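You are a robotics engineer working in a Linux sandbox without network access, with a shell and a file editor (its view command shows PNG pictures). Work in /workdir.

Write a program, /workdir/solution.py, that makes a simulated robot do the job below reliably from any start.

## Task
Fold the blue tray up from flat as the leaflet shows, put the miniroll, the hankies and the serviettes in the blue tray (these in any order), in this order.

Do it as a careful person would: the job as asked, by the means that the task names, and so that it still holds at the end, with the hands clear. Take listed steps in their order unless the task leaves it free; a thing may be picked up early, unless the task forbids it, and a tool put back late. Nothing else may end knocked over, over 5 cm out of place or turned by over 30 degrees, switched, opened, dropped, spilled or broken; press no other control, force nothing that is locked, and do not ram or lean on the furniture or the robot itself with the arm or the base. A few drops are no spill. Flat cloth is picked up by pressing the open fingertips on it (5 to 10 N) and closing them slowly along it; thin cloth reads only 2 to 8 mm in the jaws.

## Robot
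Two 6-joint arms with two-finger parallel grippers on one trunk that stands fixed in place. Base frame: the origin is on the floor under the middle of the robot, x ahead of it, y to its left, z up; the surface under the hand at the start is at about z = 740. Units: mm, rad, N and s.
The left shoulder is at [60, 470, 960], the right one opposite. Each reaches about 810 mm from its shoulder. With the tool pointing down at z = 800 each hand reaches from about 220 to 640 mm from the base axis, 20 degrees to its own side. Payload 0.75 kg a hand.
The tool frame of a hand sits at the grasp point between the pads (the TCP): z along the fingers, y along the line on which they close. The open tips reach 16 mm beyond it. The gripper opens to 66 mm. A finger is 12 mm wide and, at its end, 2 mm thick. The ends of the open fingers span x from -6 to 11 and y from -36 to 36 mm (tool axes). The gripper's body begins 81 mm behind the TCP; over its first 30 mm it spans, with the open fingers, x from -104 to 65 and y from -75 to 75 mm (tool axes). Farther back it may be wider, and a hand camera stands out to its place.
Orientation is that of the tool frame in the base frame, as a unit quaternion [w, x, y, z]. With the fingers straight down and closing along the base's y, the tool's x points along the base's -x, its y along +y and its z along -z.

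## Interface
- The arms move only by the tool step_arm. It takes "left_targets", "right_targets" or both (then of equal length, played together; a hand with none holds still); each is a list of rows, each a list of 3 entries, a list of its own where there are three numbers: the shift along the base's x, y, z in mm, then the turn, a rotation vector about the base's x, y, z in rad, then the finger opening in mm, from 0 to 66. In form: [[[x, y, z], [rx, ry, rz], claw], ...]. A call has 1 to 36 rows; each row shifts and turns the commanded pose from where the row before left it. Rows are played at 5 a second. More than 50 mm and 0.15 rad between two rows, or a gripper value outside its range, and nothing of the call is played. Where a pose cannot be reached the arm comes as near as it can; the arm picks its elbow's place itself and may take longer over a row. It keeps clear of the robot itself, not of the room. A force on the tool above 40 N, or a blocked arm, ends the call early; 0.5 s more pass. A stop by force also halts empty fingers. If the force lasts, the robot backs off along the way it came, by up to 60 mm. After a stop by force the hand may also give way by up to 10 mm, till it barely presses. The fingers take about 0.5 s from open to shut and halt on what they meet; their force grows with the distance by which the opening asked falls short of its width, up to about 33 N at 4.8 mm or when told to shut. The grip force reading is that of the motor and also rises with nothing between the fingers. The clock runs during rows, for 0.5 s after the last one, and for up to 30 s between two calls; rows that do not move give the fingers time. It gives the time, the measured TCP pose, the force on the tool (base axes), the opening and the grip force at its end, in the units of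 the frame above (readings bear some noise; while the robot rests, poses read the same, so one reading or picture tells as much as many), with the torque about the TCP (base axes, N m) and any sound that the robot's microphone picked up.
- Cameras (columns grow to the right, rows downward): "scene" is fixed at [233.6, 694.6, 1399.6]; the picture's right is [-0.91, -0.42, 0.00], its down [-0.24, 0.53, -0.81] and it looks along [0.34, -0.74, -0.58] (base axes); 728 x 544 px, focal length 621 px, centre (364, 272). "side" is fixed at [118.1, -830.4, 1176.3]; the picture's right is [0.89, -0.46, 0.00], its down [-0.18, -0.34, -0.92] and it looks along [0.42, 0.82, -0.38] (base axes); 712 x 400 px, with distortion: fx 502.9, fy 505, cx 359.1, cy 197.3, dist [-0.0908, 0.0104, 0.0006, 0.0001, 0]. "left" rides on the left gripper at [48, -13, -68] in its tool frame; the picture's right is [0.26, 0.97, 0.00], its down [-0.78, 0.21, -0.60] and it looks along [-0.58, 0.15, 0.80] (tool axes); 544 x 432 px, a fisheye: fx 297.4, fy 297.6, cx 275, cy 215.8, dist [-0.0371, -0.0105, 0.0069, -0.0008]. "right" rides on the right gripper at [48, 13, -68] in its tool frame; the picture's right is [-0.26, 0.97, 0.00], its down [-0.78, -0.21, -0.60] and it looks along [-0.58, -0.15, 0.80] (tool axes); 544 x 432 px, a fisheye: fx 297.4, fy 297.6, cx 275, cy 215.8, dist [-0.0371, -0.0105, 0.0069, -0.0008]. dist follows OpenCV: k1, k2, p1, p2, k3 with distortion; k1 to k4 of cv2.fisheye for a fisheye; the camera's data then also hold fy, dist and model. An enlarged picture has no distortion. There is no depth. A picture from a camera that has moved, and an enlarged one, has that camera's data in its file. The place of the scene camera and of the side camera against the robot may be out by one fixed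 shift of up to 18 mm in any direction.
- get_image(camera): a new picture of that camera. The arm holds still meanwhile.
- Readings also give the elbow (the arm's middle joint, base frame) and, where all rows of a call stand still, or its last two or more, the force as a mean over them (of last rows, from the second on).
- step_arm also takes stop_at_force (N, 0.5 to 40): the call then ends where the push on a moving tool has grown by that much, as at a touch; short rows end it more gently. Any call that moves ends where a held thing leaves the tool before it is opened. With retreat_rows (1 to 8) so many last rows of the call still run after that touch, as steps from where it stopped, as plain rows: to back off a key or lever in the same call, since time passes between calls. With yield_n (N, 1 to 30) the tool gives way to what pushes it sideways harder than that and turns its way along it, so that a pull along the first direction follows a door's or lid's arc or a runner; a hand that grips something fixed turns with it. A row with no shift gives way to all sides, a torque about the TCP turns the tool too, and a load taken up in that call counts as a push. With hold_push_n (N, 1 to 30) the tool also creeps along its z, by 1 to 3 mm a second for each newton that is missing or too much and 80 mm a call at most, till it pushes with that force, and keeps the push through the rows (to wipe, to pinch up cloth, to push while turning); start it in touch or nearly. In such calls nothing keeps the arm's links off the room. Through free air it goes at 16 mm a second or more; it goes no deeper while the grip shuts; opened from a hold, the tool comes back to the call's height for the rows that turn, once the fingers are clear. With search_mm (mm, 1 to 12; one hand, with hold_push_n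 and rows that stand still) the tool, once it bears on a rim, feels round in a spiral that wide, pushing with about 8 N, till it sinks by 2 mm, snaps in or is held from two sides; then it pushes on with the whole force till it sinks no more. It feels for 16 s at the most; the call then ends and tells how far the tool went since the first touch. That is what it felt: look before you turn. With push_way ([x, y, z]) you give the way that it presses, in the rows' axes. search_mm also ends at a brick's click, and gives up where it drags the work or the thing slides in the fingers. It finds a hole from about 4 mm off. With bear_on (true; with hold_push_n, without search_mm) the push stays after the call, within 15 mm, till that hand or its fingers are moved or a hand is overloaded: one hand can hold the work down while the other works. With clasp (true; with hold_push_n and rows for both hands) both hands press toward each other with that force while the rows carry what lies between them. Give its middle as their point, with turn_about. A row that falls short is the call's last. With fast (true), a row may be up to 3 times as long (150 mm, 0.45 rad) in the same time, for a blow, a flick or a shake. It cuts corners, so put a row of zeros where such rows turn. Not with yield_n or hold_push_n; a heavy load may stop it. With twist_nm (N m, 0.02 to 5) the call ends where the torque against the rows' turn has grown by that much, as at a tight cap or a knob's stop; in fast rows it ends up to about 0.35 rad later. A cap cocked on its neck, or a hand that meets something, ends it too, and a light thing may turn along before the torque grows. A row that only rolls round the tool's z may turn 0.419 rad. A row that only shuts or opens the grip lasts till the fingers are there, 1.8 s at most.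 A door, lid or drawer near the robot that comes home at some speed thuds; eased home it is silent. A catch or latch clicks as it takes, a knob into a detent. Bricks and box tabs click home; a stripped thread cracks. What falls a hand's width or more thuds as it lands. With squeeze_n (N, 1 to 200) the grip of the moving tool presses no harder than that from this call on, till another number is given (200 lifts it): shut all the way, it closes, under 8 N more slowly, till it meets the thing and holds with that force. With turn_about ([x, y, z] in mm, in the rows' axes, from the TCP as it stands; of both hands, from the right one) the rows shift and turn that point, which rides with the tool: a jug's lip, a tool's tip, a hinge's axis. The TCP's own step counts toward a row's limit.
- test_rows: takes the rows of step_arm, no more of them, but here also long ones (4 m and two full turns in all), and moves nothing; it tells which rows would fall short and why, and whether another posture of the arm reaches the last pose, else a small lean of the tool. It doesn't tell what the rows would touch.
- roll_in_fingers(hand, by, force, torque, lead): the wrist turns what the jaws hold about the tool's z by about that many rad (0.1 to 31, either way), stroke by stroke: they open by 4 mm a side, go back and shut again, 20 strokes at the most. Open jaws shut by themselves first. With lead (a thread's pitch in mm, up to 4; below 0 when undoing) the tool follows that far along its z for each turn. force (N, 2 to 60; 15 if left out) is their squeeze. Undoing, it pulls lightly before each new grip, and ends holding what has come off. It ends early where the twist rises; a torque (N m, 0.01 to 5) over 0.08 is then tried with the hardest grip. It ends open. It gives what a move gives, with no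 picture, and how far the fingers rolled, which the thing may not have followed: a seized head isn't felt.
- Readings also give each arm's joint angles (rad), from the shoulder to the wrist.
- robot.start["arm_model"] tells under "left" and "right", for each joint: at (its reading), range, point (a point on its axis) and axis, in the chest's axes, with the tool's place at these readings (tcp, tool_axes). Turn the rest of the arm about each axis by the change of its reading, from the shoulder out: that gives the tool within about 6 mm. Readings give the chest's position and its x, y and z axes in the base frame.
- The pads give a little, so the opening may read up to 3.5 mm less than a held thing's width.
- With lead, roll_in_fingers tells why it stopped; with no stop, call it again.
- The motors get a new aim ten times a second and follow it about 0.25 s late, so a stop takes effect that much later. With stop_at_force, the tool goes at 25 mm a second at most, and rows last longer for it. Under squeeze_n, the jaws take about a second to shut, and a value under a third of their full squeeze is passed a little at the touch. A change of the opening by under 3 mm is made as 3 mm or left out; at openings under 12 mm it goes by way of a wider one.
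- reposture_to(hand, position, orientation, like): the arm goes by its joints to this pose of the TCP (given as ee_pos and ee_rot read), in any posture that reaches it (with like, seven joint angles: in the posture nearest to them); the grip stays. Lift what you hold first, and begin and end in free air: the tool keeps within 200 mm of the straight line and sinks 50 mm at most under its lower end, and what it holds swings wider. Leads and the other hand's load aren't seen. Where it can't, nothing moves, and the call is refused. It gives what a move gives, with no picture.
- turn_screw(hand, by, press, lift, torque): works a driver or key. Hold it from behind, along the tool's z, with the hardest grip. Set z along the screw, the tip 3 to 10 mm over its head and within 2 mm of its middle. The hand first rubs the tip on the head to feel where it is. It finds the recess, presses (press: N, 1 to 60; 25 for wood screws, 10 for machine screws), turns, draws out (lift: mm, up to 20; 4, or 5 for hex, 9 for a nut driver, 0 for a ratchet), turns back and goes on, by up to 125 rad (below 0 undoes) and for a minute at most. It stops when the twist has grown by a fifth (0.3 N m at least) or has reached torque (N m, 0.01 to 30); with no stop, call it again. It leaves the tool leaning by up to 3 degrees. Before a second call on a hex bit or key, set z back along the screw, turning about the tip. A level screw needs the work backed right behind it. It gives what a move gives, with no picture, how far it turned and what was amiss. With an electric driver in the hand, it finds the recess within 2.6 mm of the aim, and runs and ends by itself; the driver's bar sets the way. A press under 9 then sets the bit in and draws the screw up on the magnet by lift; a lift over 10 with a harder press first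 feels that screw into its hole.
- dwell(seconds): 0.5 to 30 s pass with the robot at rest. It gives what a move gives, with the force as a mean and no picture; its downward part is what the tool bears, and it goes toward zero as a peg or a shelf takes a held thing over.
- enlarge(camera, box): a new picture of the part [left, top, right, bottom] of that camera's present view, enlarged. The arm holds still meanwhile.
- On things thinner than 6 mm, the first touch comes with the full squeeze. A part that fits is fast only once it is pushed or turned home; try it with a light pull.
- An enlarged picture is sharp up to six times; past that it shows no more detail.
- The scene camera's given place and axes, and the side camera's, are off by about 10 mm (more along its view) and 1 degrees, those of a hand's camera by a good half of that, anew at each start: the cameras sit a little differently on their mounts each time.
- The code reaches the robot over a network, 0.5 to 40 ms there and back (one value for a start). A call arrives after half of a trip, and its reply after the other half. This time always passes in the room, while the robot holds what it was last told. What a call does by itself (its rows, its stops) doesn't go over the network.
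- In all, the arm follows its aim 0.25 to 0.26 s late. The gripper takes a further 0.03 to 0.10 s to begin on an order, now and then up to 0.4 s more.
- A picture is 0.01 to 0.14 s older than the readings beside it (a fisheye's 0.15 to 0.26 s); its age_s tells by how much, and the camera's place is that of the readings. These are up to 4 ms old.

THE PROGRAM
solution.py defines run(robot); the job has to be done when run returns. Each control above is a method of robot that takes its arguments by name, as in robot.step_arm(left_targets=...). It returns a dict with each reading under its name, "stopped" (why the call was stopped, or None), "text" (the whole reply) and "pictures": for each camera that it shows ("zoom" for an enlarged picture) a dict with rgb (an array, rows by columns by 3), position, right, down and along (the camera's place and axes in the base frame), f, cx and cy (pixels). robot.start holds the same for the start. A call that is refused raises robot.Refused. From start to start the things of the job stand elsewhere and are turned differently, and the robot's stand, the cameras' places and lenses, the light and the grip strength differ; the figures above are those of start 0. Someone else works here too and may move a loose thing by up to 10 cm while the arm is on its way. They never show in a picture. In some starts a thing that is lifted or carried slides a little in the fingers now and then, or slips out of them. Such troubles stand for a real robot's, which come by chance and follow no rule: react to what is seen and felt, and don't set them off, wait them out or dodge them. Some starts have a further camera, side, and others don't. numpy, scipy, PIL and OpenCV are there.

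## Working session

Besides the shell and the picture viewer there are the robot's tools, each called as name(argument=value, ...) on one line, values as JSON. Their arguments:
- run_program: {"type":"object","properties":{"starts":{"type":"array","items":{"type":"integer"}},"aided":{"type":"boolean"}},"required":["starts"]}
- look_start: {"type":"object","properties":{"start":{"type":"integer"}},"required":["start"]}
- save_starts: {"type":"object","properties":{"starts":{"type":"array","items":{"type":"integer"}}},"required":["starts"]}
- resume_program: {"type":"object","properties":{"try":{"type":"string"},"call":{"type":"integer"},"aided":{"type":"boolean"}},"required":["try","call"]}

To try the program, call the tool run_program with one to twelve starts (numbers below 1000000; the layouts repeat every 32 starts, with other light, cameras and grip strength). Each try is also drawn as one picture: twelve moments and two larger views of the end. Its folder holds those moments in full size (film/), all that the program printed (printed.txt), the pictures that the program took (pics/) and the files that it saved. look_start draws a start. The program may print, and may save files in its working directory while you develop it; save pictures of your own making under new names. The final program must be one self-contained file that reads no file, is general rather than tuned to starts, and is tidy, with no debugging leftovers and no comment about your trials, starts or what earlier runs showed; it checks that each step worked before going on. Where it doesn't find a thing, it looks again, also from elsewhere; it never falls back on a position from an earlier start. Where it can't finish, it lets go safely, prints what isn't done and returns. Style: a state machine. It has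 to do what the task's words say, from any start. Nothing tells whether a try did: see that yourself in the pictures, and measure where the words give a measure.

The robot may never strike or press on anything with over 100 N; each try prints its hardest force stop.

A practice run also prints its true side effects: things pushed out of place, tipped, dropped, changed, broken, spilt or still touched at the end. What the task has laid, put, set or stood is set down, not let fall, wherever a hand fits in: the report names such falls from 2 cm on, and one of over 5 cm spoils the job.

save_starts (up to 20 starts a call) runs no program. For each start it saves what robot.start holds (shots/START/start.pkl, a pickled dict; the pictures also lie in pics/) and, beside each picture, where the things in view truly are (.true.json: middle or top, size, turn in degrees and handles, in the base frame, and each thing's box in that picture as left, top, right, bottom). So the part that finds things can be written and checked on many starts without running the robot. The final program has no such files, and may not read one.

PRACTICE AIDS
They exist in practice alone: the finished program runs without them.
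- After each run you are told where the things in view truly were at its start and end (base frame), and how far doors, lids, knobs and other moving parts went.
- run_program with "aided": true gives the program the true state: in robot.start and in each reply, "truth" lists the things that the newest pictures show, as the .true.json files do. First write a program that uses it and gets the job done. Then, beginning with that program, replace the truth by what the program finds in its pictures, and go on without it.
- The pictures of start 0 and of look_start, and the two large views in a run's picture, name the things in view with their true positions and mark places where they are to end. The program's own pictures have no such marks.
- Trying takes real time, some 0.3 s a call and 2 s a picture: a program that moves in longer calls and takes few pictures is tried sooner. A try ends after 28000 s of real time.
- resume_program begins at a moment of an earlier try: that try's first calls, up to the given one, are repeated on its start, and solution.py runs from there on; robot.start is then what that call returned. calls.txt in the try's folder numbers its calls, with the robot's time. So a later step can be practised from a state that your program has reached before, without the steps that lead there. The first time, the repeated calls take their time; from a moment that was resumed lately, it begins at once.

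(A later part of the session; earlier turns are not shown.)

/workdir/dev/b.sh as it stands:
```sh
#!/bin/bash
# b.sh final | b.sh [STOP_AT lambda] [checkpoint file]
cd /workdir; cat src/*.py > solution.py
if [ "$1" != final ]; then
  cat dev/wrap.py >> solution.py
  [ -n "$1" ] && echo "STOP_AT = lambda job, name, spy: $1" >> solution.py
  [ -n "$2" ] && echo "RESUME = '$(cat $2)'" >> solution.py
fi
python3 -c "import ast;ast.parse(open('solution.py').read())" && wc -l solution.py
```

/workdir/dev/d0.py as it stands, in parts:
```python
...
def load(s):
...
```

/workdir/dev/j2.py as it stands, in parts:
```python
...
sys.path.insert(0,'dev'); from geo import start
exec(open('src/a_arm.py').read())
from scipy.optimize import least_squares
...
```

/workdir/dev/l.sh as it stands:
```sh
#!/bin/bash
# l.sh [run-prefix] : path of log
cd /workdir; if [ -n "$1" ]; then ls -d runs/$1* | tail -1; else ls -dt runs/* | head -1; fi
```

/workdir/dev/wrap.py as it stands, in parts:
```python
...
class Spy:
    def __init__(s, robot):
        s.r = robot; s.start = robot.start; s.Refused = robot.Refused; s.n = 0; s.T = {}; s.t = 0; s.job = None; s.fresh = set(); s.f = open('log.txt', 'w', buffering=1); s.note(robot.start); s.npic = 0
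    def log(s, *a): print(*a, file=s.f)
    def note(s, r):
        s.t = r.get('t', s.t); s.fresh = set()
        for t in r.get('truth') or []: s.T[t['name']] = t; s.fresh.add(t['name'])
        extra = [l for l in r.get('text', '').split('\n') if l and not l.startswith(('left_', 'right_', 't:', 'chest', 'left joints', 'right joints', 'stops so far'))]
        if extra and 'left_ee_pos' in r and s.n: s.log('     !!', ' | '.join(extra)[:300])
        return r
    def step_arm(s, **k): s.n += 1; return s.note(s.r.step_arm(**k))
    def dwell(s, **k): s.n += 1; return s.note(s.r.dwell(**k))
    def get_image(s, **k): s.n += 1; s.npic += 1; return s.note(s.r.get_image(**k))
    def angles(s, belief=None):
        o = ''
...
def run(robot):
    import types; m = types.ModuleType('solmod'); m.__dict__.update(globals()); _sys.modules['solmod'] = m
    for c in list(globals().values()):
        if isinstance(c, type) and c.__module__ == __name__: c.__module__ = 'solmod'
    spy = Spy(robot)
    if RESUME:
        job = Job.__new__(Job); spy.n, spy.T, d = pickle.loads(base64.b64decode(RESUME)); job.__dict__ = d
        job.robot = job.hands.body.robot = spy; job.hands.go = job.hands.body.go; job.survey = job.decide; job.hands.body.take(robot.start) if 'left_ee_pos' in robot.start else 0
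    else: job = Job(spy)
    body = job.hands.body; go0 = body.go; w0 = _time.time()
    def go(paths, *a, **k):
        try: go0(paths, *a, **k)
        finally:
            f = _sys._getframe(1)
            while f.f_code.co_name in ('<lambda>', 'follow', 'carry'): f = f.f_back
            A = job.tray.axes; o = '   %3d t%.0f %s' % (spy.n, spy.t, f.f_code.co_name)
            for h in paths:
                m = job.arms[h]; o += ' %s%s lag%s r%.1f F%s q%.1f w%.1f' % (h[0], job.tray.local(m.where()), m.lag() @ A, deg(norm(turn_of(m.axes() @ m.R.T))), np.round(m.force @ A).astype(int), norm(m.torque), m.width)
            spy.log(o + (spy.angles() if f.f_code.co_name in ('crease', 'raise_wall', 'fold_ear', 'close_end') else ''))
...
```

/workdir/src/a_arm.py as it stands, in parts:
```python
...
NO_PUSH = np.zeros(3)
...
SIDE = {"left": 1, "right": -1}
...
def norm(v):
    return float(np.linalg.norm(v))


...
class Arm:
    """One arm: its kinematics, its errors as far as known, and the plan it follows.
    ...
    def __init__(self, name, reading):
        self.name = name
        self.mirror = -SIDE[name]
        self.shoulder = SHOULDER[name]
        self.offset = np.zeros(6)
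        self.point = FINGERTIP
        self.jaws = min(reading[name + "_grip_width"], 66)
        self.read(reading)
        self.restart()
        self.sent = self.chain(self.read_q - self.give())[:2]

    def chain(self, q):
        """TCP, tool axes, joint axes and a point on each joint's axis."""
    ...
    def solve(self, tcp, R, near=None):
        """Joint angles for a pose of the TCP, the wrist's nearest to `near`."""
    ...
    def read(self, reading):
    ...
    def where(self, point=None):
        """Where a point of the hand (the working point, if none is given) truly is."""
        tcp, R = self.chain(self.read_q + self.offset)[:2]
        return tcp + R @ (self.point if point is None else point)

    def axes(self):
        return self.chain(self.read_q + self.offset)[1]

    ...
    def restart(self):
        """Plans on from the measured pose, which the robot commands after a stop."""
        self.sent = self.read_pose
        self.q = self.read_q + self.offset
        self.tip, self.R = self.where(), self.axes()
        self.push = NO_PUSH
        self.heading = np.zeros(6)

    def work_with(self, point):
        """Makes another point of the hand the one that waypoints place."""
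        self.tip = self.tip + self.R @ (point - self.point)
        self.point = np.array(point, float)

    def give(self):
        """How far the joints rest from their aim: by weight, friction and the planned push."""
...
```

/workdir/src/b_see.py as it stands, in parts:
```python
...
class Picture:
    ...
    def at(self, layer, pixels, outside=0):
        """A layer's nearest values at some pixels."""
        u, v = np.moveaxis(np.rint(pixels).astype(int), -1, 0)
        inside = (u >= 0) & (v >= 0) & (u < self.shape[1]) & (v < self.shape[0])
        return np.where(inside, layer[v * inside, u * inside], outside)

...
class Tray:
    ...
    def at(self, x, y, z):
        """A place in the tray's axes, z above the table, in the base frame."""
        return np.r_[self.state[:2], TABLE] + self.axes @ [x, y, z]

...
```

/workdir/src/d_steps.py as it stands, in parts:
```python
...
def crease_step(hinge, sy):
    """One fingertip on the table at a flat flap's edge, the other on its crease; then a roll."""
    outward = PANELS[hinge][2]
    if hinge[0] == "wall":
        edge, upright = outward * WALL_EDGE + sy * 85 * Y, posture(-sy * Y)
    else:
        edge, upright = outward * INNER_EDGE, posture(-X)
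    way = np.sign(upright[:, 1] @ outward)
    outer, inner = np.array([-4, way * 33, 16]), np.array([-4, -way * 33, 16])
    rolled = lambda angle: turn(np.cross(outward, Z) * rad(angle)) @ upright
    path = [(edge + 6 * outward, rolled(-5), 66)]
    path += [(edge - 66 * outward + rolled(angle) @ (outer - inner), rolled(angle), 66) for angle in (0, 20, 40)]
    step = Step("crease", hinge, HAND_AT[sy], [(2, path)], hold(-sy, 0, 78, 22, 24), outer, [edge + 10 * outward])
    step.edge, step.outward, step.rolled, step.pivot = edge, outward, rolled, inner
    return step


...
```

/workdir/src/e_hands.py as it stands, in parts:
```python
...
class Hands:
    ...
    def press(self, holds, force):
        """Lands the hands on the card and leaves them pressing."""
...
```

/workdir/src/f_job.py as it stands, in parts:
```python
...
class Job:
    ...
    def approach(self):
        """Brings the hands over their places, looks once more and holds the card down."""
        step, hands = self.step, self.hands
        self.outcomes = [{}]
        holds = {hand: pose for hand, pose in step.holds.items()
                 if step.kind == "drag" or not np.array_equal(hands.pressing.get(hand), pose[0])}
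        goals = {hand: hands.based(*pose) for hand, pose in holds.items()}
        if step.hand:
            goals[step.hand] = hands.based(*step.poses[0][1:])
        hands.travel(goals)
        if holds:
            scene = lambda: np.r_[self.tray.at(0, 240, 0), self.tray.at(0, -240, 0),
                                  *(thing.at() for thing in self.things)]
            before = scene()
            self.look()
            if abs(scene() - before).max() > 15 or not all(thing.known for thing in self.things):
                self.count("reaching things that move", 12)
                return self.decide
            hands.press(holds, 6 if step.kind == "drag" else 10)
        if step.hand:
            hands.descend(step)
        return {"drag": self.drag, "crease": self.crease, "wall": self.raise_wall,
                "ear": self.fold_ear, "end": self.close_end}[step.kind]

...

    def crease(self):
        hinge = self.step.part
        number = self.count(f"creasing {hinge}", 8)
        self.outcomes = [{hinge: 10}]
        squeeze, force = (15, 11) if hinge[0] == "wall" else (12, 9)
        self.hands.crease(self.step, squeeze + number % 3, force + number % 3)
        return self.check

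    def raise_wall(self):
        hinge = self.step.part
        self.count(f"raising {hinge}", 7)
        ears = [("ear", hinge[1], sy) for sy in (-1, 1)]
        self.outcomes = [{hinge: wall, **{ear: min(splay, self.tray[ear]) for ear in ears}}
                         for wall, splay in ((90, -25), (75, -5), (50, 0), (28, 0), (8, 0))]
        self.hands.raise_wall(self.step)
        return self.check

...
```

```bash
cd /workdir; python3 - <<'E'
import re
s=open('src/e_hands.py').read()
a=s.index("    def crease(self"); b=s.index("    def raise_wall")
s=s[:a]+'''    def crease(self, step, gap, squeeze, force):
        """Pinches a flat flap between its edge and its crease and rolls it up to break the crease."""
        arm = self.arms[step.hand]
        inward = -self.tray.axes @ step.outward
        spot = self.tray.at(*step.edge) - gap * inward
        rolled = lambda angle: self.tray.axes @ step.rolled(angle)
        move = lambda *waypoint, **options: self.go({step.hand: [waypoint]}, **options)
        steadied = lambda: arm.push - Z * np.clip(0.3 * (force - arm.force[2]), -3, 3)

        move(spot + Z * 5, speed=3, free=True)
        self.go({step.hand: [(spot - Z * 2,), (None, None, None, -Z * (force - 9) / 2)]}, 2.4)
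        angle, heights = -4.5, []
        for _ in range(10):
            angle += 1.2 if (arm.where(step.pivot) - arm.where())[2] > 5.5 else 0.6
            move(None, rolled(angle), None, steadied())
            heights.append(arm.where()[2])
            if len(heights) > 1 and (arm.torque @ np.cross(Z, inward) < -0.05 or heights[-1] > heights[0] + 0.5):
                break

        arm.work_with(step.pivot)
        move(None, None, 45, squeeze_n=squeeze)
        for angle, rate in ((angle + 2, 0.02), (20, 0.08), (40, 0.08)):
            if arm.width < 50:
                break
            move(None, rolled(angle), None, steadied() * Z + 2 * inward, rate=rate)
        move(None, None, 66, NO_PUSH, squeeze_n=200)
        self.go({step.hand: [(arm.tip + Z * 20,), (arm.tip + Z * 60, rolled(0))]}, 12)

'''+s[b:]
open('src/e_hands.py','w').write(s)
s=open('src/d_steps.py').read()
s=s.replace("path = [(edge + 6 * outward, rolled(-5), 66)]","path = [(edge + 4 * outward, rolled(-4.5), 66)]")
open('src/d_steps.py','w').write(s)
s=open('src/f_job.py').read()
s=s.replace("""        squeeze, force = (15, 11) if hinge[0] == "wall" else (12, 9)
        self.hands.crease(self.step, squeeze + number % 3, force + number % 3)""","""        squeeze, force = (15, 25) if hinge[0] == "wall" else (12, 22)
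        self.hands.crease(self.step, (3, 5, 1.5, 7)[number % 4], squeeze, force)""")
s=s.replace("hands.press(holds, 6 if step.kind == \"drag\" else 10)","hands.press(holds, 6 if step.kind == \"drag\" else 8)")
open('src/f_job.py','w').write(s)
s=open('src/a_arm.py').read()
s=s.replace("""        self.restart()
        self.sent = self.chain(self.read_q - self.give())[:2]

""","""        self.restart()

""")
s=s.replace('''        """Plans on from the measured pose, which the robot commands after a stop."""
        self.sent = self.read_pose
''','''        """Plans on from the measured pose, in which the robot holds the arm after a stop."""
''').replace("""        self.heading = np.zeros(6)

""","""        self.heading = np.zeros(6)
        self.sent = self.chain(self.read_q - self.give())[:2]

""")
open('src/a_arm.py','w').write(s)
s=open('dev/wrap.py').read()
s=s.replace("    def step_arm(s, **k): s.n += 1; return s.note(s.r.step_arm(**k))","""    def step_arm(s, **k):
        s.n += 1; r = s.r.step_arm(**k)
        pickle.dump((s.n, k, {a: b for a, b in r.items() if a != 'pictures'}, {h: (m.q, m.offset, m.heading, m.push, m.sent, m.tip) for h, m in s.job.arms.items()}), s.g); s.g.flush()
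        return s.note(r)""").replace("s.npic = 0","s.npic = 0; s.g = open('moves.pkl', 'wb')")
s=s.replace("    body = job.hands.body; go0","    spy.job = job; body = job.hands.body; go0")
s=s.replace("np.round(m.force @ A).astype(int), norm(m.torque), m.width)","np.round(m.force @ A).astype(int), norm(m.torque), m.width) + (' p%.0f' % norm(m.push) if norm(m.push) else '')")
open('dev/wrap.py','w').write(s)
E
cat > dev/g.sh <<'E'
#!/bin/bash
# g.sh FROM TO [run]: compact log between call numbers
f=$(/workdir/dev/l.sh $3); awk -v a=${1:-0} -v b=${2:-9999} '{n=($1 ~ /^[0-9]+$/)?$1+0:n} n>=a && n<=b' /workdir/$f/log.txt | sed -E 's/ +/ /g; s/\[ /[/g; s/ \(the readings are.*//' | cut -c1-${W:-190}
E
chmod +x dev/g.sh; dev/b.sh "name=='decide' and len(job.done)>=4 or spy.t>190" runs/049_start128/ck_025.txt
```

```text
1748 solution.py
```

resume_program(try="049_start128", call=25, aided=true)

```text
start 128: the program ran to its end; ended at 204 s after 167 calls; force stops 0; side effects: none; picture: runs/050_start128/film.png
truly, at the start (base frame, mm): blue tray middle [428.0, -38.0, 741.0], turned -93.0 degrees; miniroll middle [532.0, 359.0, 789.0], turned -37.0 degrees; blue tray inside top [432.0, -38.0, 743.0], turned -93.0 degrees; hankies middle [681.0, -272.0, 753.0], turned 89.0 degrees; serviettes middle [589.0, -413.0, 758.0], turned 93.0 degrees; blue tray left front ear middle [338.0, 101.0, 741.0], turned to 0.0 degrees (shut 90.0, open 0.0); blue tray right front ear middle [326.0, -168.0, 741.0], turned to 0.0 degrees (shut 90.0, open 0.0); blue tray right wall top middle [421.0, -212.0, 741.0], turned to 0.0 degrees (shut 90.0, open 0.0); blue tray left outer wall middle [434.0, 102.0, 741.0], turned to 0.0 degrees (shut 90.0, open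 0.0); blue tray right inner wall middle [419.0, -247.0, 741.0], turned to 0.0 degrees (shut 90.0, open 0.0); blue tray right outer wall middle [422.0, -178.0, 741.0], turned to 0.0 degrees (shut 90.0, open 0.0); blue tray left wall top middle [436.0, 137.0, 741.0], turned to 0.0 degrees (shut 90.0, open 0.0); blue tray left inner wall middle [438.0, 171.0, 741.0], turned to 0.0 degrees (shut 90.0, open 0.0); blue tray front wall middle [330.0, -33.0, 741.0], turned to 0.0 degrees (shut 90.0, open 0.0); blue tray right back ear middle [519.0, -177.0, 741.0], turned to 0.0 degrees (shut 90.0, open 0.0); blue tray left back ear middle [531.0, 93.0, 741.0], turned to 0.0 degrees (shut 90.0, open 0.0)
truly, at the end (base frame, mm): blue tray middle [399.0, -30.0, 741.0], turned -75.0 degrees; miniroll middle [532.0, 359.0, 789.0], turned -37.0 degrees; blue tray inside top [403.0, -29.0, 743.0], turned -75.0 degrees; hankies middle [681.0, -272.0, 753.0], turned 89.0 degrees; serviettes middle [589.0, -413.0, 758.0], turned 93.0 degrees; blue tray left back ear middle [456.0, 125.0, 744.0], turned to 0.1 degrees (shut 90.0, open 0.0); blue tray right outer wall middle [436.0, -165.0, 742.0], turned to 0.0 degrees (shut 90.0, open 0.0); blue tray back wall middle [494.0, -4.0, 744.0], turned to 3.9 degrees (shut 90.0, open 0.0); blue tray left outer wall middle [362.0, 105.0, 742.0], turned to 0.4 degrees (shut 90.0, open 0.0); blue tray right wall top middle [446.0, -199.0, 742.0], turned to 0.8 degrees (shut 90.0, open 0.0); blue tray right front ear middle [343.0, -186.0, 749.0], turned to 0.0 degrees (shut 90.0, open 0.0); blue tray right back ear middle [528.0, -134.0, 744.0], turned to 0.0 degrees (shut 90.0, open 0.0); blue tray left wall top middle [353.0, 138.0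, 742.0], turned to 0.8 degrees (shut 90.0, open 0.0); blue tray right inner wall middle [454.0, -231.0, 750.0], turned to 14.6 degrees (shut 90.0, open 0.0); blue tray front wall middle [305.0, -56.0, 750.0], turned to 14.7 degrees (shut 90.0, open 0.0); blue tray left inner wall middle [344.0, 170.0, 751.0], turned to 15.6 degrees (shut 90.0, open 0.0)
truly, parts that move: blue tray left front ear turns from 90 (shut) to 0 (open) degrees: 0 at the start, 0 to 0 on the way, 0 at the end; blue tray right front ear turns from 90 (shut) to 0 (open) degrees: 0 at the start, 0 to 0 on the way, 0 at the end; blue tray right wall top turns from 90 (shut) to 0 (open) degrees: 0 at the start, -0.6 to 2.3 on the way, 0.8 at the end; blue tray left outer wall turns from 90 (shut) to 0 (open) degrees: 0 at the start, -0.2 to 0.4 on the way, 0.4 at the end; blue tray right inner wall turns from 90 (shut) to 0 (open) degrees: 0 at the start, 0 to 40 on the way, 14.6 at the end; blue tray right outer wall turns from 90 (shut) to 0 (open) degrees: 0 at the start, -0.1 to 0.1 on the way, 0 at the end; blue tray left wall top turns from 90 (shut) to 0 (open) degrees: 0 at the start, -0.4 to 2.9 on the way, 0.8 at the end; blue tray left inner wall turns from 90 (shut) to 0 (open) degrees: 0 at the start, 0 to 40.7 on the way, 15.6 at the end
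Stopped: development stop. Not done: folding the tray, packing the hankies, packing the serviettes, packing the miniroll.
t 203.7 calls 192 pics 42 {'sliding the tray': 3, "creasing ('wall', 1)": 3}
```

```bash
cd /workdir; dev/g.sh | grep -v "travel\|press\|descend\|STATE decide\|STATE check\|rise" | head -120
```

```text
25 t21 w0 STATE approach ('crease', ('wall', -1), 'right') 
 SEE tray [427.2 -38.0 -2.5] err [-0.8 -0.0 0.5] agree [(66, 0), (45, 0), (43, 0)] | h[1 -2] | s[-2 -1] | m[1 1]
33 t29 w20 STATE crease 
 34 t30 crease r[-132.3 -83.7 5.4] lag[1.2 1.3 0.4] r0.6 F[1 0 2] q0.2 w65.9
 35 t32 crease r[-132.4 -84.3 -0.3] lag[1.1 0.7 1.7] r0.4 F[-2 -3 25] q0.9 w65.9 p8
 36 t33 crease r[-132.6 -84.1 -0.5] lag[0.9 0.9 1.5] r0.5 F[-4 -6 22] q0.7 w65.9 p8
 37 t33 crease r[-132.5 -84.1 -0.6] lag[1.0 0.9 1.4] r0.7 F[-4 -7 25] q0.7 w65.9 p9
 38 t34 crease r[-132.4 -83.9 -0.6] lag[1.1 1.1 1.4] r0.6 F[-5 -7 25] q0.4 w65.9 p9
 39 t35 crease r[-132.1 -83.9 -0.5] lag[1.4 1.1 1.5] r0.8 F[-6 -8 25] q0.9 w65.5 p9
 40 t36 crease r[-64.0 -83.8 2.2] lag[3.5 1.2 2.5] r0.4 F[0 -3 24] q0.9 w60.5 p9
 41 t37 crease r[-63.8 -84.0 2.0] lag[3.8 1.0 2.2] r1.0 F[-5 -4 24] q1.0 w60.5 p9 fw=2
 42 t38 crease r[-63.5 -83.9 2.0] lag[4.0 1.1 2.2] r1.7 F[-10 -7 26] q1.0 w60.5 p10 fw=20
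 43 t40 crease r[-63.6 -83.1 1.9] lag[3.9 1.9 2.1] r2.7 F[-12 -9 29] q0.7 w59.8 p9 fw=40
 44 t41 crease r[-65.9 -83.2 3.5] lag[1.7 1.8 3.8] r0.6 F[-5 -6 9] q0.4 w65.2 fw=15
 45 t44 crease r[-66.2 -83.0 64.5] lag[1.4 2.0 4.7] r0.6 F[7 8 -3] q0.2 w65.9 fw=15
 SEE tray [428.6 -39.9 -2.8] err [-1.4 0.1 0.2] fw=15/14 agree [(92, 0), (3, 0), (43, 0)] | h[1 -2] | s[-2 -1] | m[1 1]
49 t46 w67 STATE approach ('crease', ('inner', -1), 'right') 
52 t52 w84 STATE crease 
 53 t53 crease r[-1.8 -244.0 3.9] lag[-1.8 -0.4 -1.1] r0.7 F[-5 -4 3] q0.2 w65.9 fw=15
 54 t54 crease r[0.6 -243.7 0.4] lag[0.6 -0.1 2.4] r0.4 F[-7 -4 25] q0.9 w65.9 p6 fw=15
 55 t55 crease r[0.5 -243.6 0.4] lag[0.5 -0.0 2.4] r0.4 F[-8 -4 22] q0.6 w65.9 p6 fw=15
 56 t56 crease r[0.2 -243.3 0.4] lag[0.2 0.3 2.4] r0.4 F[-9 -6 22] q0.7 w65.9 p6 fw=15
 57 t57 crease r[0.2 -243.4 0.3] lag[0.2 0.2 2.3] r0.6 F[-9 -6 23] q0.7 w65.9 p6 fw=15
 58 t58 crease r[0.4 -243.6 0.0] lag[0.4 0.0 2.0] r0.6 F[-9 -7 21] q0.2 w65.9 p5 fw=15
 59 t59 crease r[0.9 -175.2 3.0] lag[0.9 2.5 2.6] r0.3 F[-6 -4 18] q0.6 w61.6 p5 fw=15
 60 t60 crease r[0.9 -175.3 3.0] lag[0.9 2.4 2.5] r0.3 F[-9 -8 22] q0.8 w61.6 p7 fw=15 riw=2
 61 t61 crease r[0.7 -175.0 2.5] lag[0.7 2.7 2.1] r1.1 F[-8 -9 22] q0.7 w60.8 p7 fw=15 rwt=2 riw=20
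 62 t63 crease r[0.4 -176.5 1.3] lag[0.4 1.2 0.9] r1.4 F[-8 -10 24] q0.4 w58.0 p7 fw=15 riw=40
 63 t64 crease r[1.1 -178.6 3.7] lag[1.1 -0.9 3.3] r1.0 F[-6 -6 8] q0.2 w64.8 fw=15 riw=15
 64 t66 crease r[3.3 -175.1 66.8] lag[3.3 2.5 6.3] r0.9 F[8 5 -3] q0.2 w65.9 fw=15 riw=15
 SEE tray [429.0 -40.0 -2.8] err [-1.0 -0.0 0.2] fw=15/14 riw=15/14 agree [(91, 0), (3, 0), (35, 2)] | h[1 -2] | s[-2 -1] | m[1 1]
68 t68 w129 STATE approach ('crease', ('inner', 1), 'left') 
 SEE tray [429.7 -40.9 -2.8] err [-1.3 0.1 0.2] fw=15/14 riw=15/14 agree [(58, 0), (33, 0), (47, 0)] | h[1 -2] | s[-2 -1] | m[1 1]
77 t80 w151 STATE crease 
 78 t81 crease l[-0.9 245.1 3.3] lag[-0.9 1.5 -1.7] r0.5 F[-6 5 3] q0.2 w65.9 fw=15 riw=15
 79 t82 crease l[-0.1 243.7 -1.1] lag[-0.1 0.1 0.9] r0.6 F[-7 6 19] q0.6 w65.9 p6 fw=15 riw=15
 80 t83 crease l[-0.2 243.7 -1.1] lag[-0.2 0.1 0.9] r0.6 F[-7 6 20] q0.5 w65.9 p7 fw=15 riw=15
 81 t84 crease l[-0.1 243.9 -1.2] lag[-0.1 0.3 0.8] r0.8 F[-8 6 20] q0.6 w65.9 p8 fw=15 riw=15
 82 t84 crease l[-0.2 243.9 -1.2] lag[-0.2 0.3 0.8] r0.8 F[-5 4 22] q0.8 w65.9 p8 fw=15 riw=15
 83 t85 crease l[-0.2 243.6 -1.2] lag[-0.2 -0.0 0.8] r0.9 F[-10 8 22] q0.2 w65.9 p8 fw=15 riw=15
 84 t86 crease l[0.7 176.1 1.3] lag[0.7 -1.6 0.9] r0.7 F[-5 2 23] q1.0 w61.9 p8 fw=15 riw=15
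 85 t87 crease l[0.7 176.0 1.5] lag[0.7 -1.7 1.1] r0.8 F[-7 7 20] q0.7 w61.9 p8 fw=15 liw=2 riw=15
 86 t89 crease l[0.5 175.7 1.4] lag[0.5 -1.9 0.9] r1.5 F[-10 12 24] q0.7 w61.2 p9 fw=15 lwt=3 liw=19 riw=15
 87 t91 crease l[-0.2 176.9 0.8] lag[-0.2 -0.8 0.4] r2.1 F[-12 17 26] q0.4 w59.0 p8 fw=15 liw=41 riw=15
 88 t92 crease l[1.3 178.5 3.4] lag[1.3 0.8 2.9] r0.8 F[2 -2 6] q0.3 w65.2 fw=15 liw=16 riw=15
 89 t94 crease l[3.8 176.4 67.6] lag[3.8 -1.3 7.2] r0.9 F[9 -7 -3] q0.2 w65.9 fw=15 liw=16 riw=15
 SEE tray [430.8 -39.8 -2.6] err [-1.2 0.2 0.4] fw=15/14 liw=16/15 riw=15/14 agree [(63, 0), (28, 0), (5, 0)] | h[1 -2] | s[-2 -1] | m[1 1]
93 t96 w190 STATE approach ('drag', None, None) 
 SEE tray [431.2 -39.5 -2.6] err [-0.8 0.5 0.4] fw=15/14 liw=16/15 riw=15/14 agree [(62, 0), (37, 0), (39, 0)] | h[1 -2] | s[-2 -1] | m[1 1]
100 t106 w207 STATE drag [380.0 -40.0 20.0] 
 101 t111 drag r[5.2 -128.1 3.4] lag[2.6 4.1 4.4] r1.5 F[-8 -8 19] q0.2 w0.0 p7 l[-101.0 133.4 2.3] lag[3.9 7.0 3.3] r1.3 F[9 -1 5] q0.2 w0.0 p7
 SEE tray [408.9 -29.3 9.6] err [-1.1 -0.3 -0.4] fw=15/14 liw=16/15 riw=15/14 agree [(84, 0), (27, 3), (38, 0)] | h[1 -2] | s[-2 -1] | m[1 1]
105 t113 w225 STATE approach ('drag', None, None) 
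 SEE tray [408.6 -29.3 9.5] err [-1.4 -0.3 -0.5] fw=15/14 liw=16/15 riw=15/14 agree [(82, 0), (31, 0), (40, 0)] | h[1 -2] | s[-2 -1] | m[1 1]
111 t119 w235 STATE drag [380.0 -40.0 20.0] 
 112 t122 drag r[-4.6 -141.0 3.2] lag[-0.3 2.5 4.2] r0.5 F[-5 0 22] q0.3 w0.0 p7 l[-52.1 135.4 2.5] lag[3.4 3.6 3.5] r0.9 F[8 -4 5] q0.2 w0.0 p7
 SEE tray [400.2 -32.1 12.7] err [-1.8 -0.1 -0.3] fw=15/14 liw=16/15 riw=15/14 agree [(92, 0), (27, 0), (35, 0)] | h[1 -2] | s[-2 -1] | m[1 1]
116 t124 w248 STATE approach ('drag', None, None) 
 SEE tray [400.2 -32.0 12.7] err [-1.8 0.0 -0.3] fw=15/14 liw=16/15 riw=15/14 agree [(88, 0), (31, 0), (37, 0)] | h[1 -2] | s[-2 -1] | m[1 1]
122 t131 w257 STATE drag [380.0 -40.0 20.0] 
 123 t133 drag r[-3.7 -141.4 3.4] lag[-0.0 0.9 4.4] r0.5 F[-1 0 24] q0.2 w0.0 p7 l[-37.9 137.9 2.5] lag[1.4 2.5 3.5] r1.0 F[8 -4 5] q0.2 w0.0 p7
 SEE tray [396.7 -32.5 15.1] err [-1.3 -0.5 0.1] fw=15/14 liw=16/14 riw=15/14 agree [(92, 0), (27, 2), (35, 0)] | h[1 -2] | s[-2 -1] | m[1 1]
127 t135 w268 STATE approach ('crease', ('wall', 1), 'left') 
 SEE tray [396.8 -32.8 15.1] err [-1.2 -0.8 0.1] fw=15/15 liw=16/14 riw=15/13 agree [(63, 0), (41, 0), (39, 0)] | h[1 -2] | s[-2 -1] | m[1 1]
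135 t143 w282 STATE crease 
 136 t144 crease l[133.8 85.1 2.2] lag[0.3 0.1 -2.8] r0.4 F[-8 13 2] q0.2 w65.9 fw=15 liw=16 riw=15
 137 t146 crease l[134.1 84.9 -1.3] lag[0.6 -0.1 0.7] r0.6 F[-6 10 22] q0.8 w65.2 p8 fw=15 liw=16 riw=15
 138 t147 crease l[133.7 85.0 -0.9] lag[0.2 0.0 1.1] r0.7 F[8 -12 4] q0.1 w65.9 p9 fw=15 liw=16 riw=15
 139 t148 crease l[133.7 85.2 -1.0] lag[0.2 0.2 1.0] r0.8 F[2 -1 6] q0.3 w65.9 p12 fw=15 liw=16 riw=15
 140 t148 crease l[133.7 85.0 -1.1] lag[0.2 -0.0 0.9] r0.7 F[4 -5 9] q0.4 w65.9 p15 fw=15 liw=16 riw=15
 141 t149 crease l[133.8 84.7 -1.2] lag[0.3 -0.3 0.8] r1.0 F[6 -7 16] q0.5 w65.9 p18 fw=15 liw=16 riw=15
 142 t150 crease l[133.8 84.7 -1.3] lag[0.3 -0.3 0.7] r1.4 F[1 -1 21] q0.7 w65.9 p21 fw=15 liw=16 riw=15
 143 t151 crease l[133.9 84.6 -1.4] lag[0.4 -0.4 0.6] r1.7 F[6 -6 23] q0.5 w65.9 p22 fw=15 liw=16 riw=15
 144 t151 crease l[133.9 84.6 -1.4] lag[0.4 -0.4 0.6] r2.2 F[11 -13 28] q0.3 w65.9 p23 fw=15 liw=16 riw=15
 145 t153 crease l[66.7 84.6 0.9] lag[-0.8 -0.4 2.6] r1.3 F[2 -4 32] q1.5 w61.9 p23 fw=15 bw=3 liw=16 riw=15
 146 t154 crease l[66.8 84.7 0.9] lag[-0.7 -0.3 2.5] r0.8 F[6 -8 25] q1.1 w61.9 p20 fw=15 bw=4 liw=16 riw=15
 147 t155 crease l[57.6 83.6 -1.7] lag[-9.9 -1.4 -0.1] r3.0 F[6 -6 24] q0.4 w42.5 p20 fw=15 liw=16 riw=15
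 148 t157 crease l[67.9 81.0 5.8] lag[0.4 -4.0 7.4] r1.2 F[0 -1 -4] q0.2 w65.9 fw=15 liw=16 riw=15
 149 t159 crease l[69.6 82.4 59.5] lag[2.1 -2.6 1.1] r0.7 F[-7 12 0] q0.2 w65.9 fw=15 liw=16 riw=15
 SEE tray [398.1 -31.2 15.2] err [-0.9 -0.2 0.2] fw=15/15 liw=16/15 riw=15/13 agree [(66, 0), (39, 0), (6, 0)] | h[1 -2] | s[-2 -1] | m[1 1]
153 t160 w319 STATE approach ('crease', ('wall', 1), 'left') 
156 t164 w325 STATE crease 
 157 t165 crease l[135.2 83.4 4.0] lag[-0.3 -1.6 -1.0] r0.1 F[-7 12 3] q0.1 w65.9 fw=15 liw=16 riw=15
 158 t167 crease l[136.4 82.2 -1.1] lag[0.9 -2.8 0.9] r0.8 F[5 -8 17] q0.6 w65.9 p8 fw=15 liw=16 riw=15
 159 t168 crease l[136.0 82.7 -1.0] lag[0.5 -2.3 1.0] r1.1 F[6 -9 5] q0.5 w65.9 p10 fw=15 liw=16 riw=15
 160 t168 crease l[135.3 83.2 -1.0] lag[-0.2 -1.8 1.0] r1.3 F[5 -7 8] q0.4 w65.9 p13 fw=15 liw=16 riw=15
 161 t169 crease l[135.4 83.1 -1.1] lag[-0.1 -1.9 0.9] r1.4 F[6 -8 14] q0.5 w65.9 p16 fw=15 liw=16 riw=15
 162 t170 crease l[135.4 83.1 -1.1] lag[-0.1 -1.9 0.9] r1.8 F[9 -11 19] q0.6 w65.9 p19 fw=15 liw=16 riw=15
 163 t170 crease l[135.5 83.1 -1.1] lag[-0.0 -1.9 0.9] r1.8 F[12 -17 22] q0.5 w65.9 p21 fw=15 liw=16 riw=15
 164 t171 crease l[135.4 83.2 -1.1] lag[-0.1 -1.8 0.9] r2.1 F[10 -12 26] q0.4 w65.9 p22 fw=15 liw=16 riw=15
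 165 t172 crease l[66.9 84.2 1.7] lag[-2.6 -0.8 2.6] r1.1 F[0 -2 33] q1.4 w59.4 p22 fw=15 bw=2 liw=16 riw=15
 166 t174 crease l[66.9 84.1 1.5] lag[-2.6 -0.9 2.4] r0.8 F[7 -9 25] q1.1 w59.4 p20 fw=15 bw=3 liw=16 riw=15
 167 t176 crease l[59.0 83.1 -1.6] lag[-10.6 -1.9 -0.6] r3.1 F[6 -8 24] q0.6 w42.8 p20 fw=15 liw=16 riw=15
 168 t178 crease l[70.3 84.2 5.5] lag[0.8 -0.8 6.4] r0.7 F[4 -8 -5] q0.2 w65.9 fw=15 liw=16 riw=15
 169 t179 crease l[69.4 85.7 57.9] lag[-0.2 0.7 -1.1] r0.4 F[-7 11 0] q0.2 w65.9 fw=15 liw=16 riw=15
 SEE tray [398.3 -30.8 15.2] err [-1.7 -0.8 0.2] fw=15/15 liw=16/15 riw=15/13 agree [(64, 0), (38, 0), (7, 0)] | h[1 -2] | s[-2 -1] | m[1 1]
173 t181 w358 STATE approach ('crease', ('wall', 1), 'left') 
176 t185 w363 STATE crease 
 177 t186 crease l[132.0 85.1 4.6] lag[0.0 0.1 -0.4] r0.2 F[9 -13 -4] q0.1 w65.9 fw=15 liw=16 riw=15
 178 t187 crease l[131.2 84.5 -1.0] lag[-0.8 -0.5 1.0] r0.3 F[-7 11 24] q0.9 w65.5 p8 fw=15 liw=16 riw=15
 179 t188 crease l[131.0 84.6 -0.8] lag[-1.0 -0.4 1.2] r0.3 F[2 -2 5] q0.3 w65.9 p8 fw=15 liw=16 riw=15
 180 t189 crease l[130.8 84.7 -1.0] lag[-1.2 -0.3 1.0] r0.7 F[8 -13 8] q0.3 w65.9 p11 fw=15 liw=16 riw=15
 181 t189 crease l[130.8 84.6 -1.1] lag[-1.2 -0.4 0.9] r0.8 F[7 -10 14] q0.4 w65.9 p14 fw=15 liw=16 riw=15
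 182 t190 crease l[130.9 84.7 -1.1] lag[-1.1 -0.3 0.9] r1.0 F[8 -10 19] q0.5 w65.9 p17 fw=15 liw=16 riw=15
 183 t191 crease l[130.8 84.7 -1.1] lag[-1.2 -0.3 0.9] r1.2 F[10 -11 22] q0.3 w65.9 p19 fw=15 liw=16 riw=15
 184 t192 crease l[130.9 84.6 -1.2] lag[-1.1 -0.4 0.8] r1.6 F[7 -9 25] q0.5 w65.9 p20 fw=15 liw=16 riw=15
 185 t193 crease l[64.5 84.6 1.3] lag[-1.5 -0.4 2.3] r1.1 F[2 -5 30] q1.4 w64.1 p20 fw=15 bw=2 liw=16 riw=15
 186 t194 crease l[64.5 84.4 1.5] lag[-1.5 -0.6 2.5] r0.4 F[7 -8 25] q1.1 w63.7 p19 fw=15 bw=3 liw=16 riw=15
 187 t196 crease l[64.1 83.9 1.7] lag[-1.9 -1.1 2.6] r1.9 F[10 -12 22] q0.9 w63.0 p19 fw=15 bw=20 liw=16 riw=15
 !! left hand out of reach, approached as far as the arm can: row 2 (row 2: joint 6 at its end (1 is at the shoulder); short by 4.0 mm and 0.052 rad)
 188 t198 crease l[56.4 83.1 -1.9] lag[0.0 0.0 0.0] r0.0 F[6 -7 23] q0.4 w43.9 fw=15 bw=4 liw=16 riw=15
 !! left hand out of reach, approached as far as the arm can: row 1 (row 1: joint 6 at its end (1 is at the shoulder); short by 0.0 mm and 0.087 rad)
 189 t200 crease l[64.6 84.2 2.8] lag[0.0 0.0 0.0] r0.0 F[2 -1 3] q0.1 w65.9 fw=15 bw=4 liw=16 riw=15
 !! left hand out of reach, approached as far as the arm can: row 1 (row 1: joint 6 at its end (1 is at the shoulder); short by 23.0 mm and 0.017 rad)
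 190 t200 crease l[64.0 84.1 2.4] lag[0.0 0.0 0.0] r0.0 F[3 -5 3] q0.2 w65.2 fw=15 bw=4 liw=16 riw=15
 191 t202 open_hands l[63.4 84.2 2.5] lag[-0.5 0.0 0.1] r0.2 F[5 -8 4] q0.4 w65.2 r[2.9 -78.6 4.4] lag[5.0 1.0 4.4] r1.2 F[3 1 6] q0.2 w33.5
```

```bash
cd /workdir; cat > dev/m0.py <<'E'
import pickle,glob,sys,numpy as np
np.set_printoptions(precision=2,suppress=True,linewidth=220)
exec(open('/workdir/src/a_arm.py').read())
def moves(run):
    f=open(glob.glob('/workdir/runs/%s*/moves.pkl'%run)[0],'rb'); out=[]
    while True:
        try: out.append(pickle.load(f))
        except EOFError: return out
def table(run,h):
    rows=[]
    for n,k,r,A in moves(run):
        if r['stopped'] or 'out of reach' in r['text']: break
        m=Arm(h,r); q,off,head,push,sent,tip=A[h]
        qc=m.solve(*sent,m.read_q); tcp,R,axes,pts=m.chain(m.read_q)
        tq=lambda at,F: np.cross(axes,at-pts)@F/1000
        tau=tq(tcp,m.force)+axes@m.torque
        W=(tq(pts[2],-2.8*Z)*[1,1,0,0,0,0]+tq(pts[3],-2.5*Z)+tq(tcp+R@[-15,0,-115],-2.1*Z))
        rows.append(dict(n=n,dq=m.read_q-qc,tau=tau,W=W,head=head,push=tq(tip,push),z=tip[2]-740,q=m.read_q,miss=m.read_q-(q-off),moved=h+'_targets' in k,g=[tq(pts[2],-Z)*[1,1,0,0,0,0],tq(pts[3],-Z),tq(tcp+R@[-15,0,-115],-Z)]))
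    return rows
E
cat > dev/m1.py <<'E'
exec(open('/workdir/dev/m0.py').read())
for h in SIDE:
    T=table('050',h); print(h,len(T))
    for j in range(6):
        A=np.array([[t['tau'][j],t['W'][j],1] for t in T]); b=np.array([t['dq'][j] for t in T])
        c=np.linalg.lstsq(A,b,rcond=None)[0]
        F=[t for t in T if t['z']>20 and t['moved'] and abs(t['head'][j])>.99]
        fr=np.array([-t['tau'][j]*t['head'][j] for t in F]); Wj=np.array([abs(t['W'][j]) for t in F]); hd=np.array([t['head'][j] for t in F])
        print(j,'K %.0f'%(1/c[0]),'sagK %.0f'%(1/c[1]),'const %.1f'%(c[2]*1e3),'res %.2f mrad'%(np.std(A@c-b)*1e3),'| friction + %.2f - %.2f sd %.2f'%(fr[hd>0].mean(),fr[hd<0].mean(),fr.std()),'W %.2f'%Wj.mean(),'corr %.2f'%np.corrcoef(fr,Wj)[0,1])
E
python3 dev/m1.py 2>&1 | grep -v Warn
```

```text
  print(j,'K %.0f'%(1/c[0]),'sagK %.0f'%(1/c[1]),'const %.1f'%(c[2]*1e3),'res %.2f mrad'%(np.std(A@c-b)*1e3),'| friction + %.2f - %.2f sd %.2f'%(fr[hd>0].mean(),fr[hd<0].mean(),fr.std()),'W %.2f'%Wj.mean(),'corr %.2f'%np.corrcoef(fr,Wj)[0,1])
  c /= stddev[:, None]
  c /= stddev[None, :]
left 120
0 K 98 sagK inf const -1.0 res 4.15 mrad | friction + -0.02 - -0.02 sd 0.25 W 0.00 corr nan
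1 K 263 sagK 340 const 3.7 res 9.84 mrad | friction + 0.40 - 1.69 sd 1.30 W 2.96 corr -0.22
2 K 427 sagK -60 const 22.2 res 9.44 mrad | friction + 1.42 - 1.76 sd 0.95 W 1.27 corr 0.24
3 K 60 sagK -37 const 2.0 res 4.54 mrad | friction + 0.08 - -0.00 sd 0.12 W 0.01 corr -0.16
4 K 409 sagK 44 const 0.3 res 7.39 mrad | friction + -0.59 - -0.14 sd 1.23 W 0.02 corr -0.13
5 K 13 sagK -4 const -3.7 res 6.73 mrad | friction + -0.01 - -0.02 sd 0.03 W 0.00 corr 0.58
right 120
0 K 140 sagK inf const -0.5 res 3.57 mrad | friction + 0.02 - -0.23 sd 0.36 W 0.00 corr nan
1 K 239 sagK 5048 const 12.8 res 6.33 mrad | friction + 0.87 - 1.05 sd 0.97 W 2.58 corr 0.28
2 K 555 sagK 129 const -4.6 res 4.42 mrad | friction + 1.95 - 1.70 sd 0.75 W 1.18 corr 0.32
3 K 46 sagK 48 const 0.0 res 4.92 mrad | friction + 0.06 - -0.03 sd 0.14 W 0.01 corr 0.07
4 K 672 sagK 23 const 1.0 res 5.32 mrad | friction + 0.14 - -0.52 sd 1.12 W 0.01 corr -0.21
5 K 135 sagK 3 const 0.1 res 5.79 mrad | friction + 0.00 - -0.04 sd 0.04 W 0.00 corr -0.01
```

```bash
cd /workdir; cat > dev/m2.py <<'E'
exec(open('/workdir/dev/m0.py').read())
np.set_printoptions(precision=1,suppress=True,linewidth=220,floatmode='fixed',sign=' ')
T=table(sys.argv[1],sys.argv[2])
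for t in T:
    if int(sys.argv[3])<=t['n']<=int(sys.argv[4]) and t['moved']: print(t['n'],'z%.0f'%t['z'],'dq',np.round(t['dq']*1e3).astype(int),'tau',t['tau'],'head',np.round(t['head']).astype(int),'push',t['push'],'W',t['W'][1:3])
E
python3 dev/m2.py 050 left 123 150; python3 dev/m2.py 050 right 25 46
```

```text
123 z-1 dq [-35   8 -13   4   6 -16] tau [-2.6 -3.4 -3.8 -0.4 -1.4  0.1] head [ 1 -1  1 -1 -1  1] push [ 1.3  3.0  1.9  0.2  0.5  0.0] W [ 2.6  0.9]
124 z135 dq [ 3 24 17  8 -9 -9] tau [ 0.1  2.4  1.4  0.1 -0.0  0.0] head [-1 -1 -1 -1  1  1] push [ 0.0  0.0  0.0  0.0  0.0  0.0] W [ 2.4  1.2]
128 z135 dq [ 2  2 16  8 -7 -1] tau [-0.3  1.5  3.4 -0.1  2.8  0.0] head [-1  1 -1 -1  1 -1] push [ 0.0  0.0  0.0  0.0  0.0  0.0] W [ 3.3  1.3]
134 z25 dq [  2 -18  32   1 -12   2] tau [ 0.0 -1.9 -1.2  0.1 -0.1 -0.0] head [-1  1  1  0 -1 -1] push [ 0.0  0.0  0.0  0.0  0.0  0.0] W [ 3.4  1.3]
135 z8 dq [ 1 -5 19  1 -2  1] tau [ 0.7  0.3  2.0  0.3  2.1  0.0] head [-1  1  1  0 -1 -1] push [ 0.0  0.0  0.0  0.0  0.0  0.0] W [ 3.5  1.3]
136 z5 dq [  0  12 -17   0  13   0] tau [ 0.1  1.4  3.3 -0.0  2.8 -0.0] head [ 0  1  1  0 -1 -1] push [ 0.0  0.0  0.0  0.0  0.0  0.0] W [ 3.5  1.3]
137 z-2 dq [  0 -37 -10  -9  -3  12] tau [ -0.2 -11.1  -3.6  -0.4   1.9   0.2] head [ 0  1  1  0 -1 -1] push [ 0.0  4.7  2.3  0.1  0.0 -0.0] W [ 3.5  1.3]
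138 z-2 dq [ -5  14 -19   0   4   4] tau [-0.4 -4.9 -5.0 -0.0 -2.8  0.1] head [ 1 -1  1 -1 -1  1] push [ 0.0  5.2  2.6  0.1  0.1 -0.0] W [ 3.5  1.3]
139 z-2 dq [ -6  -2 -16   0  -3  -4] tau [-0.7 -3.9 -2.3 -0.3 -0.6 -0.0] head [ 1 -1  1 -1 -1  1] push [ 0.0  6.9  3.5  0.2  0.1  0.0] W [ 3.5  1.3]
140 z-2 dq [ -7 -14 -22  -5  -3 -11] tau [-0.3 -6.9 -4.7 -0.2 -1.5 -0.1] head [ 1 -1  1 -1 -1  1] push [ 0.0  8.7  4.4  0.3  0.1  0.0] W [ 3.5  1.3]
141 z-2 dq [ -9 -28 -25  -5  -8 -15] tau [ -0.9 -11.3  -7.5  -0.6  -2.1  -0.2] head [ 1 -1  1 -1 -1  1] push [  0.0  10.4   5.2   0.4   0.2   0.0] W [ 3.4  1.3]
142 z-2 dq [-11 -35 -39  -5  -1 -20] tau [ -0.2 -12.7  -6.9  -0.4  -0.8  -0.1] head [ 1 -1  1 -1 -1  1] push [  0.0  12.1   6.1   0.4   0.2   0.0] W [ 3.4  1.3]
143 z-2 dq [-13 -38 -47  -5   3 -23] tau [ -0.8 -14.9  -9.1  -0.6  -1.9  -0.1] head [ 1 -1  1 -1 -1  1] push [  0.0  12.8   6.5   0.5   0.3   0.0] W [ 3.4  1.3]
144 z-2 dq [-16 -40 -51   1   6 -30] tau [ -1.3 -19.0 -12.5  -0.2  -3.1  -0.2] head [ 1 -1  1 -1 -1  1] push [  0.0  13.2   6.7   0.5   0.3   0.0] W [ 3.4  1.3]
145 z-2 dq [  7 -47 -27  22  16   1] tau [  0.4 -18.6  -9.7   1.3  -0.1   0.0] head [ 1 -1  1 -1 -1  1] push [ 0.0 12.5  5.9 -0.4 -0.5 -0.0] W [ 3.4  1.3]
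146 z-2 dq [-17 -39 -28   8   5 -15] tau [ -0.3 -15.8  -9.5   0.5  -1.4  -0.1] head [ 1 -1  1 -1 -1  1] push [ 1.0 11.5  5.7  0.0 -0.1  0.0] W [ 3.4  1.3]
147 z-2 dq [-17 -40 -28 -14   0  -3] tau [ -1.6 -15.0  -9.4  -1.6  -1.5   0.1] head [ 1 -1  1 -1 -1  1] push [  1.0  11.4   6.0   1.1   0.2   0.1] W [ 3.2  1.2]
148 z-2 dq [ 1 34  2  3 -3 -8] tau [ 0.5  2.1  0.8  0.4 -0.3  0.1] head [ 1 -1  1 -1 -1  1] push [ 0.0  0.0  0.0  0.0  0.0  0.0] W [ 3.2  1.2]
149 z58 dq [ 4  6 -6 -8  0 -2] tau [-0.2  1.7  3.4 -0.2  2.6 -0.1] head [-1  1 -1  1  1 -1] push [ 0.0  0.0  0.0  0.0  0.0  0.0] W [ 3.4  1.3]
150 z135 dq [  3  42 -12  -4  -1  -4] tau [ 0.3  2.2  0.9  0.1 -0.4 -0.0] head [-1 -1 -1  1  1 -1] push [ 0.0  0.0  0.0  0.0  0.0  0.0] W [ 3.3  1.4]
26 z135 dq [-1  5 18  6 -9  0] tau [-0.3  0.8  2.5 -0.1  1.3 -0.0] head [ 1  1 -1  1  1  1] push [ 0.0  0.0  0.0  0.0  0.0  0.0] W [ 2.4  1.2]
32 z25 dq [-2  1 -3  8  9 -7] tau [ 0.1 -1.0 -0.9  0.0 -0.1  0.0] head [ 1  1  1 -1 -1  1] push [ 0.0  0.0  0.0  0.0  0.0  0.0] W [ 2.5  1.0]
33 z8 dq [-3  1 -3  8  9 -6] tau [-0.2 -1.4 -0.8 -0.0  0.1  0.0] head [ 1  1  1 -1 -1  1] push [ 0.0  0.0  0.0  0.0  0.0  0.0] W [ 2.6  1.0]
34 z5 dq [ 1 -3  8 -1 -6  4] tau [-0.5 -1.1 -0.8 -0.1 -0.0  0.1] head [ 0  1  0 -1 -1  0] push [ 0.0  0.0  0.0  0.0  0.0  0.0] W [ 2.6  1.0]
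35 z-2 dq [  1 -29  -3   2   5   2] tau [-0.1 -9.7 -3.5  0.3  0.9 -0.0] head [ 0  1  0 -1 -1  1] push [ 0.0  3.4  1.6 -0.1 -0.1 -0.0] W [ 2.6  0.9]
36 z-2 dq [  3 -30   4  -2  -4   8] tau [ 0.1 -8.2 -1.7  0.3  1.4 -0.1] head [-1  1 -1  1  1 -1] push [ 0.0  3.4  1.6 -0.1 -0.1 -0.0] W [ 2.6  1.0]
37 z-2 dq [  4 -34   6  -4  -8  11] tau [-0.1 -9.0 -1.9  0.2  1.7 -0.1] head [-1  1 -1  1  1 -1] push [ 0.0  3.7  1.8 -0.1 -0.1 -0.0] W [ 2.6  1.0]
38 z-2 dq [  4 -33   4  -2  -6   9] tau [ 0.1 -9.3 -2.0  0.2  1.6 -0.0] head [-1  1 -1  1  1 -1] push [ 0.0  3.8  1.8 -0.1 -0.1 -0.0] W [ 2.6  1.0]
39 z-2 dq [  5 -33   4  -6  -5  14] tau [ 0.3 -9.7 -1.9 -0.4  1.3  0.0] head [-1  1 -1  1  1 -1] push [ 0.0  3.8  1.8 -0.1 -0.1 -0.0] W [ 2.6  1.0]
40 z-0 dq [ -3 -33  -6 -16  -9  -4] tau [ -0.6 -10.7  -4.8  -0.9  -0.2  -0.1] head [-1  1 -1  1  1 -1] push [ 0.0  4.1  2.1  0.2  0.2  0.0] W [ 2.6  1.0]
41 z-0 dq [ 14 -33   1 -13  -7  13] tau [  0.8 -10.3  -3.7  -0.3   0.4  -0.0] head [-1  1 -1  1  1 -1] push [-0.7  4.0  1.7 -0.1 -0.1 -0.0] W [ 2.6  1.0]
42 z-0 dq [ 19 -38   7   8   0  16] tau [  1.6 -10.2  -1.6   0.6   2.7   0.1] head [-1  1 -1  1  1 -1] push [-0.7  4.1  1.5 -0.5 -0.6 -0.0] W [ 2.9  1.0]
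43 z-0 dq [ 24 -43  11  19  10  -3] tau [  1.9 -11.0  -1.0   1.5   4.7   0.1] head [-1  1 -1  1  1 -1] push [-0.7  3.8  1.1 -0.8 -1.1 -0.0] W [ 3.1  1.1]
44 z-0 dq [ 0 -6  7  0 -2 -4] tau [ 0.1 -3.1  0.4  0.1  1.9 -0.0] head [-1  1 -1  1  1 -1] push [ 0.0  0.0  0.0  0.0  0.0  0.0] W [ 3.2  1.1]
45 z60 dq [-4 30 -5  8  6 -8] tau [-0.5 -0.1 -3.2 -0.1 -2.0  0.0] head [ 1 -1  1 -1 -1  1] push [ 0.0  0.0  0.0  0.0  0.0  0.0] W [ 2.6  1.1]
46 z135 dq [-1 30  7  0  4  4] tau [ 0.0  1.8  1.2  0.0 -0.1  0.0] head [ 1 -1 -1 -1  1  1] push [ 0.0  0.0  0.0  0.0  0.0  0.0] W [ 2.5  1.2]
```

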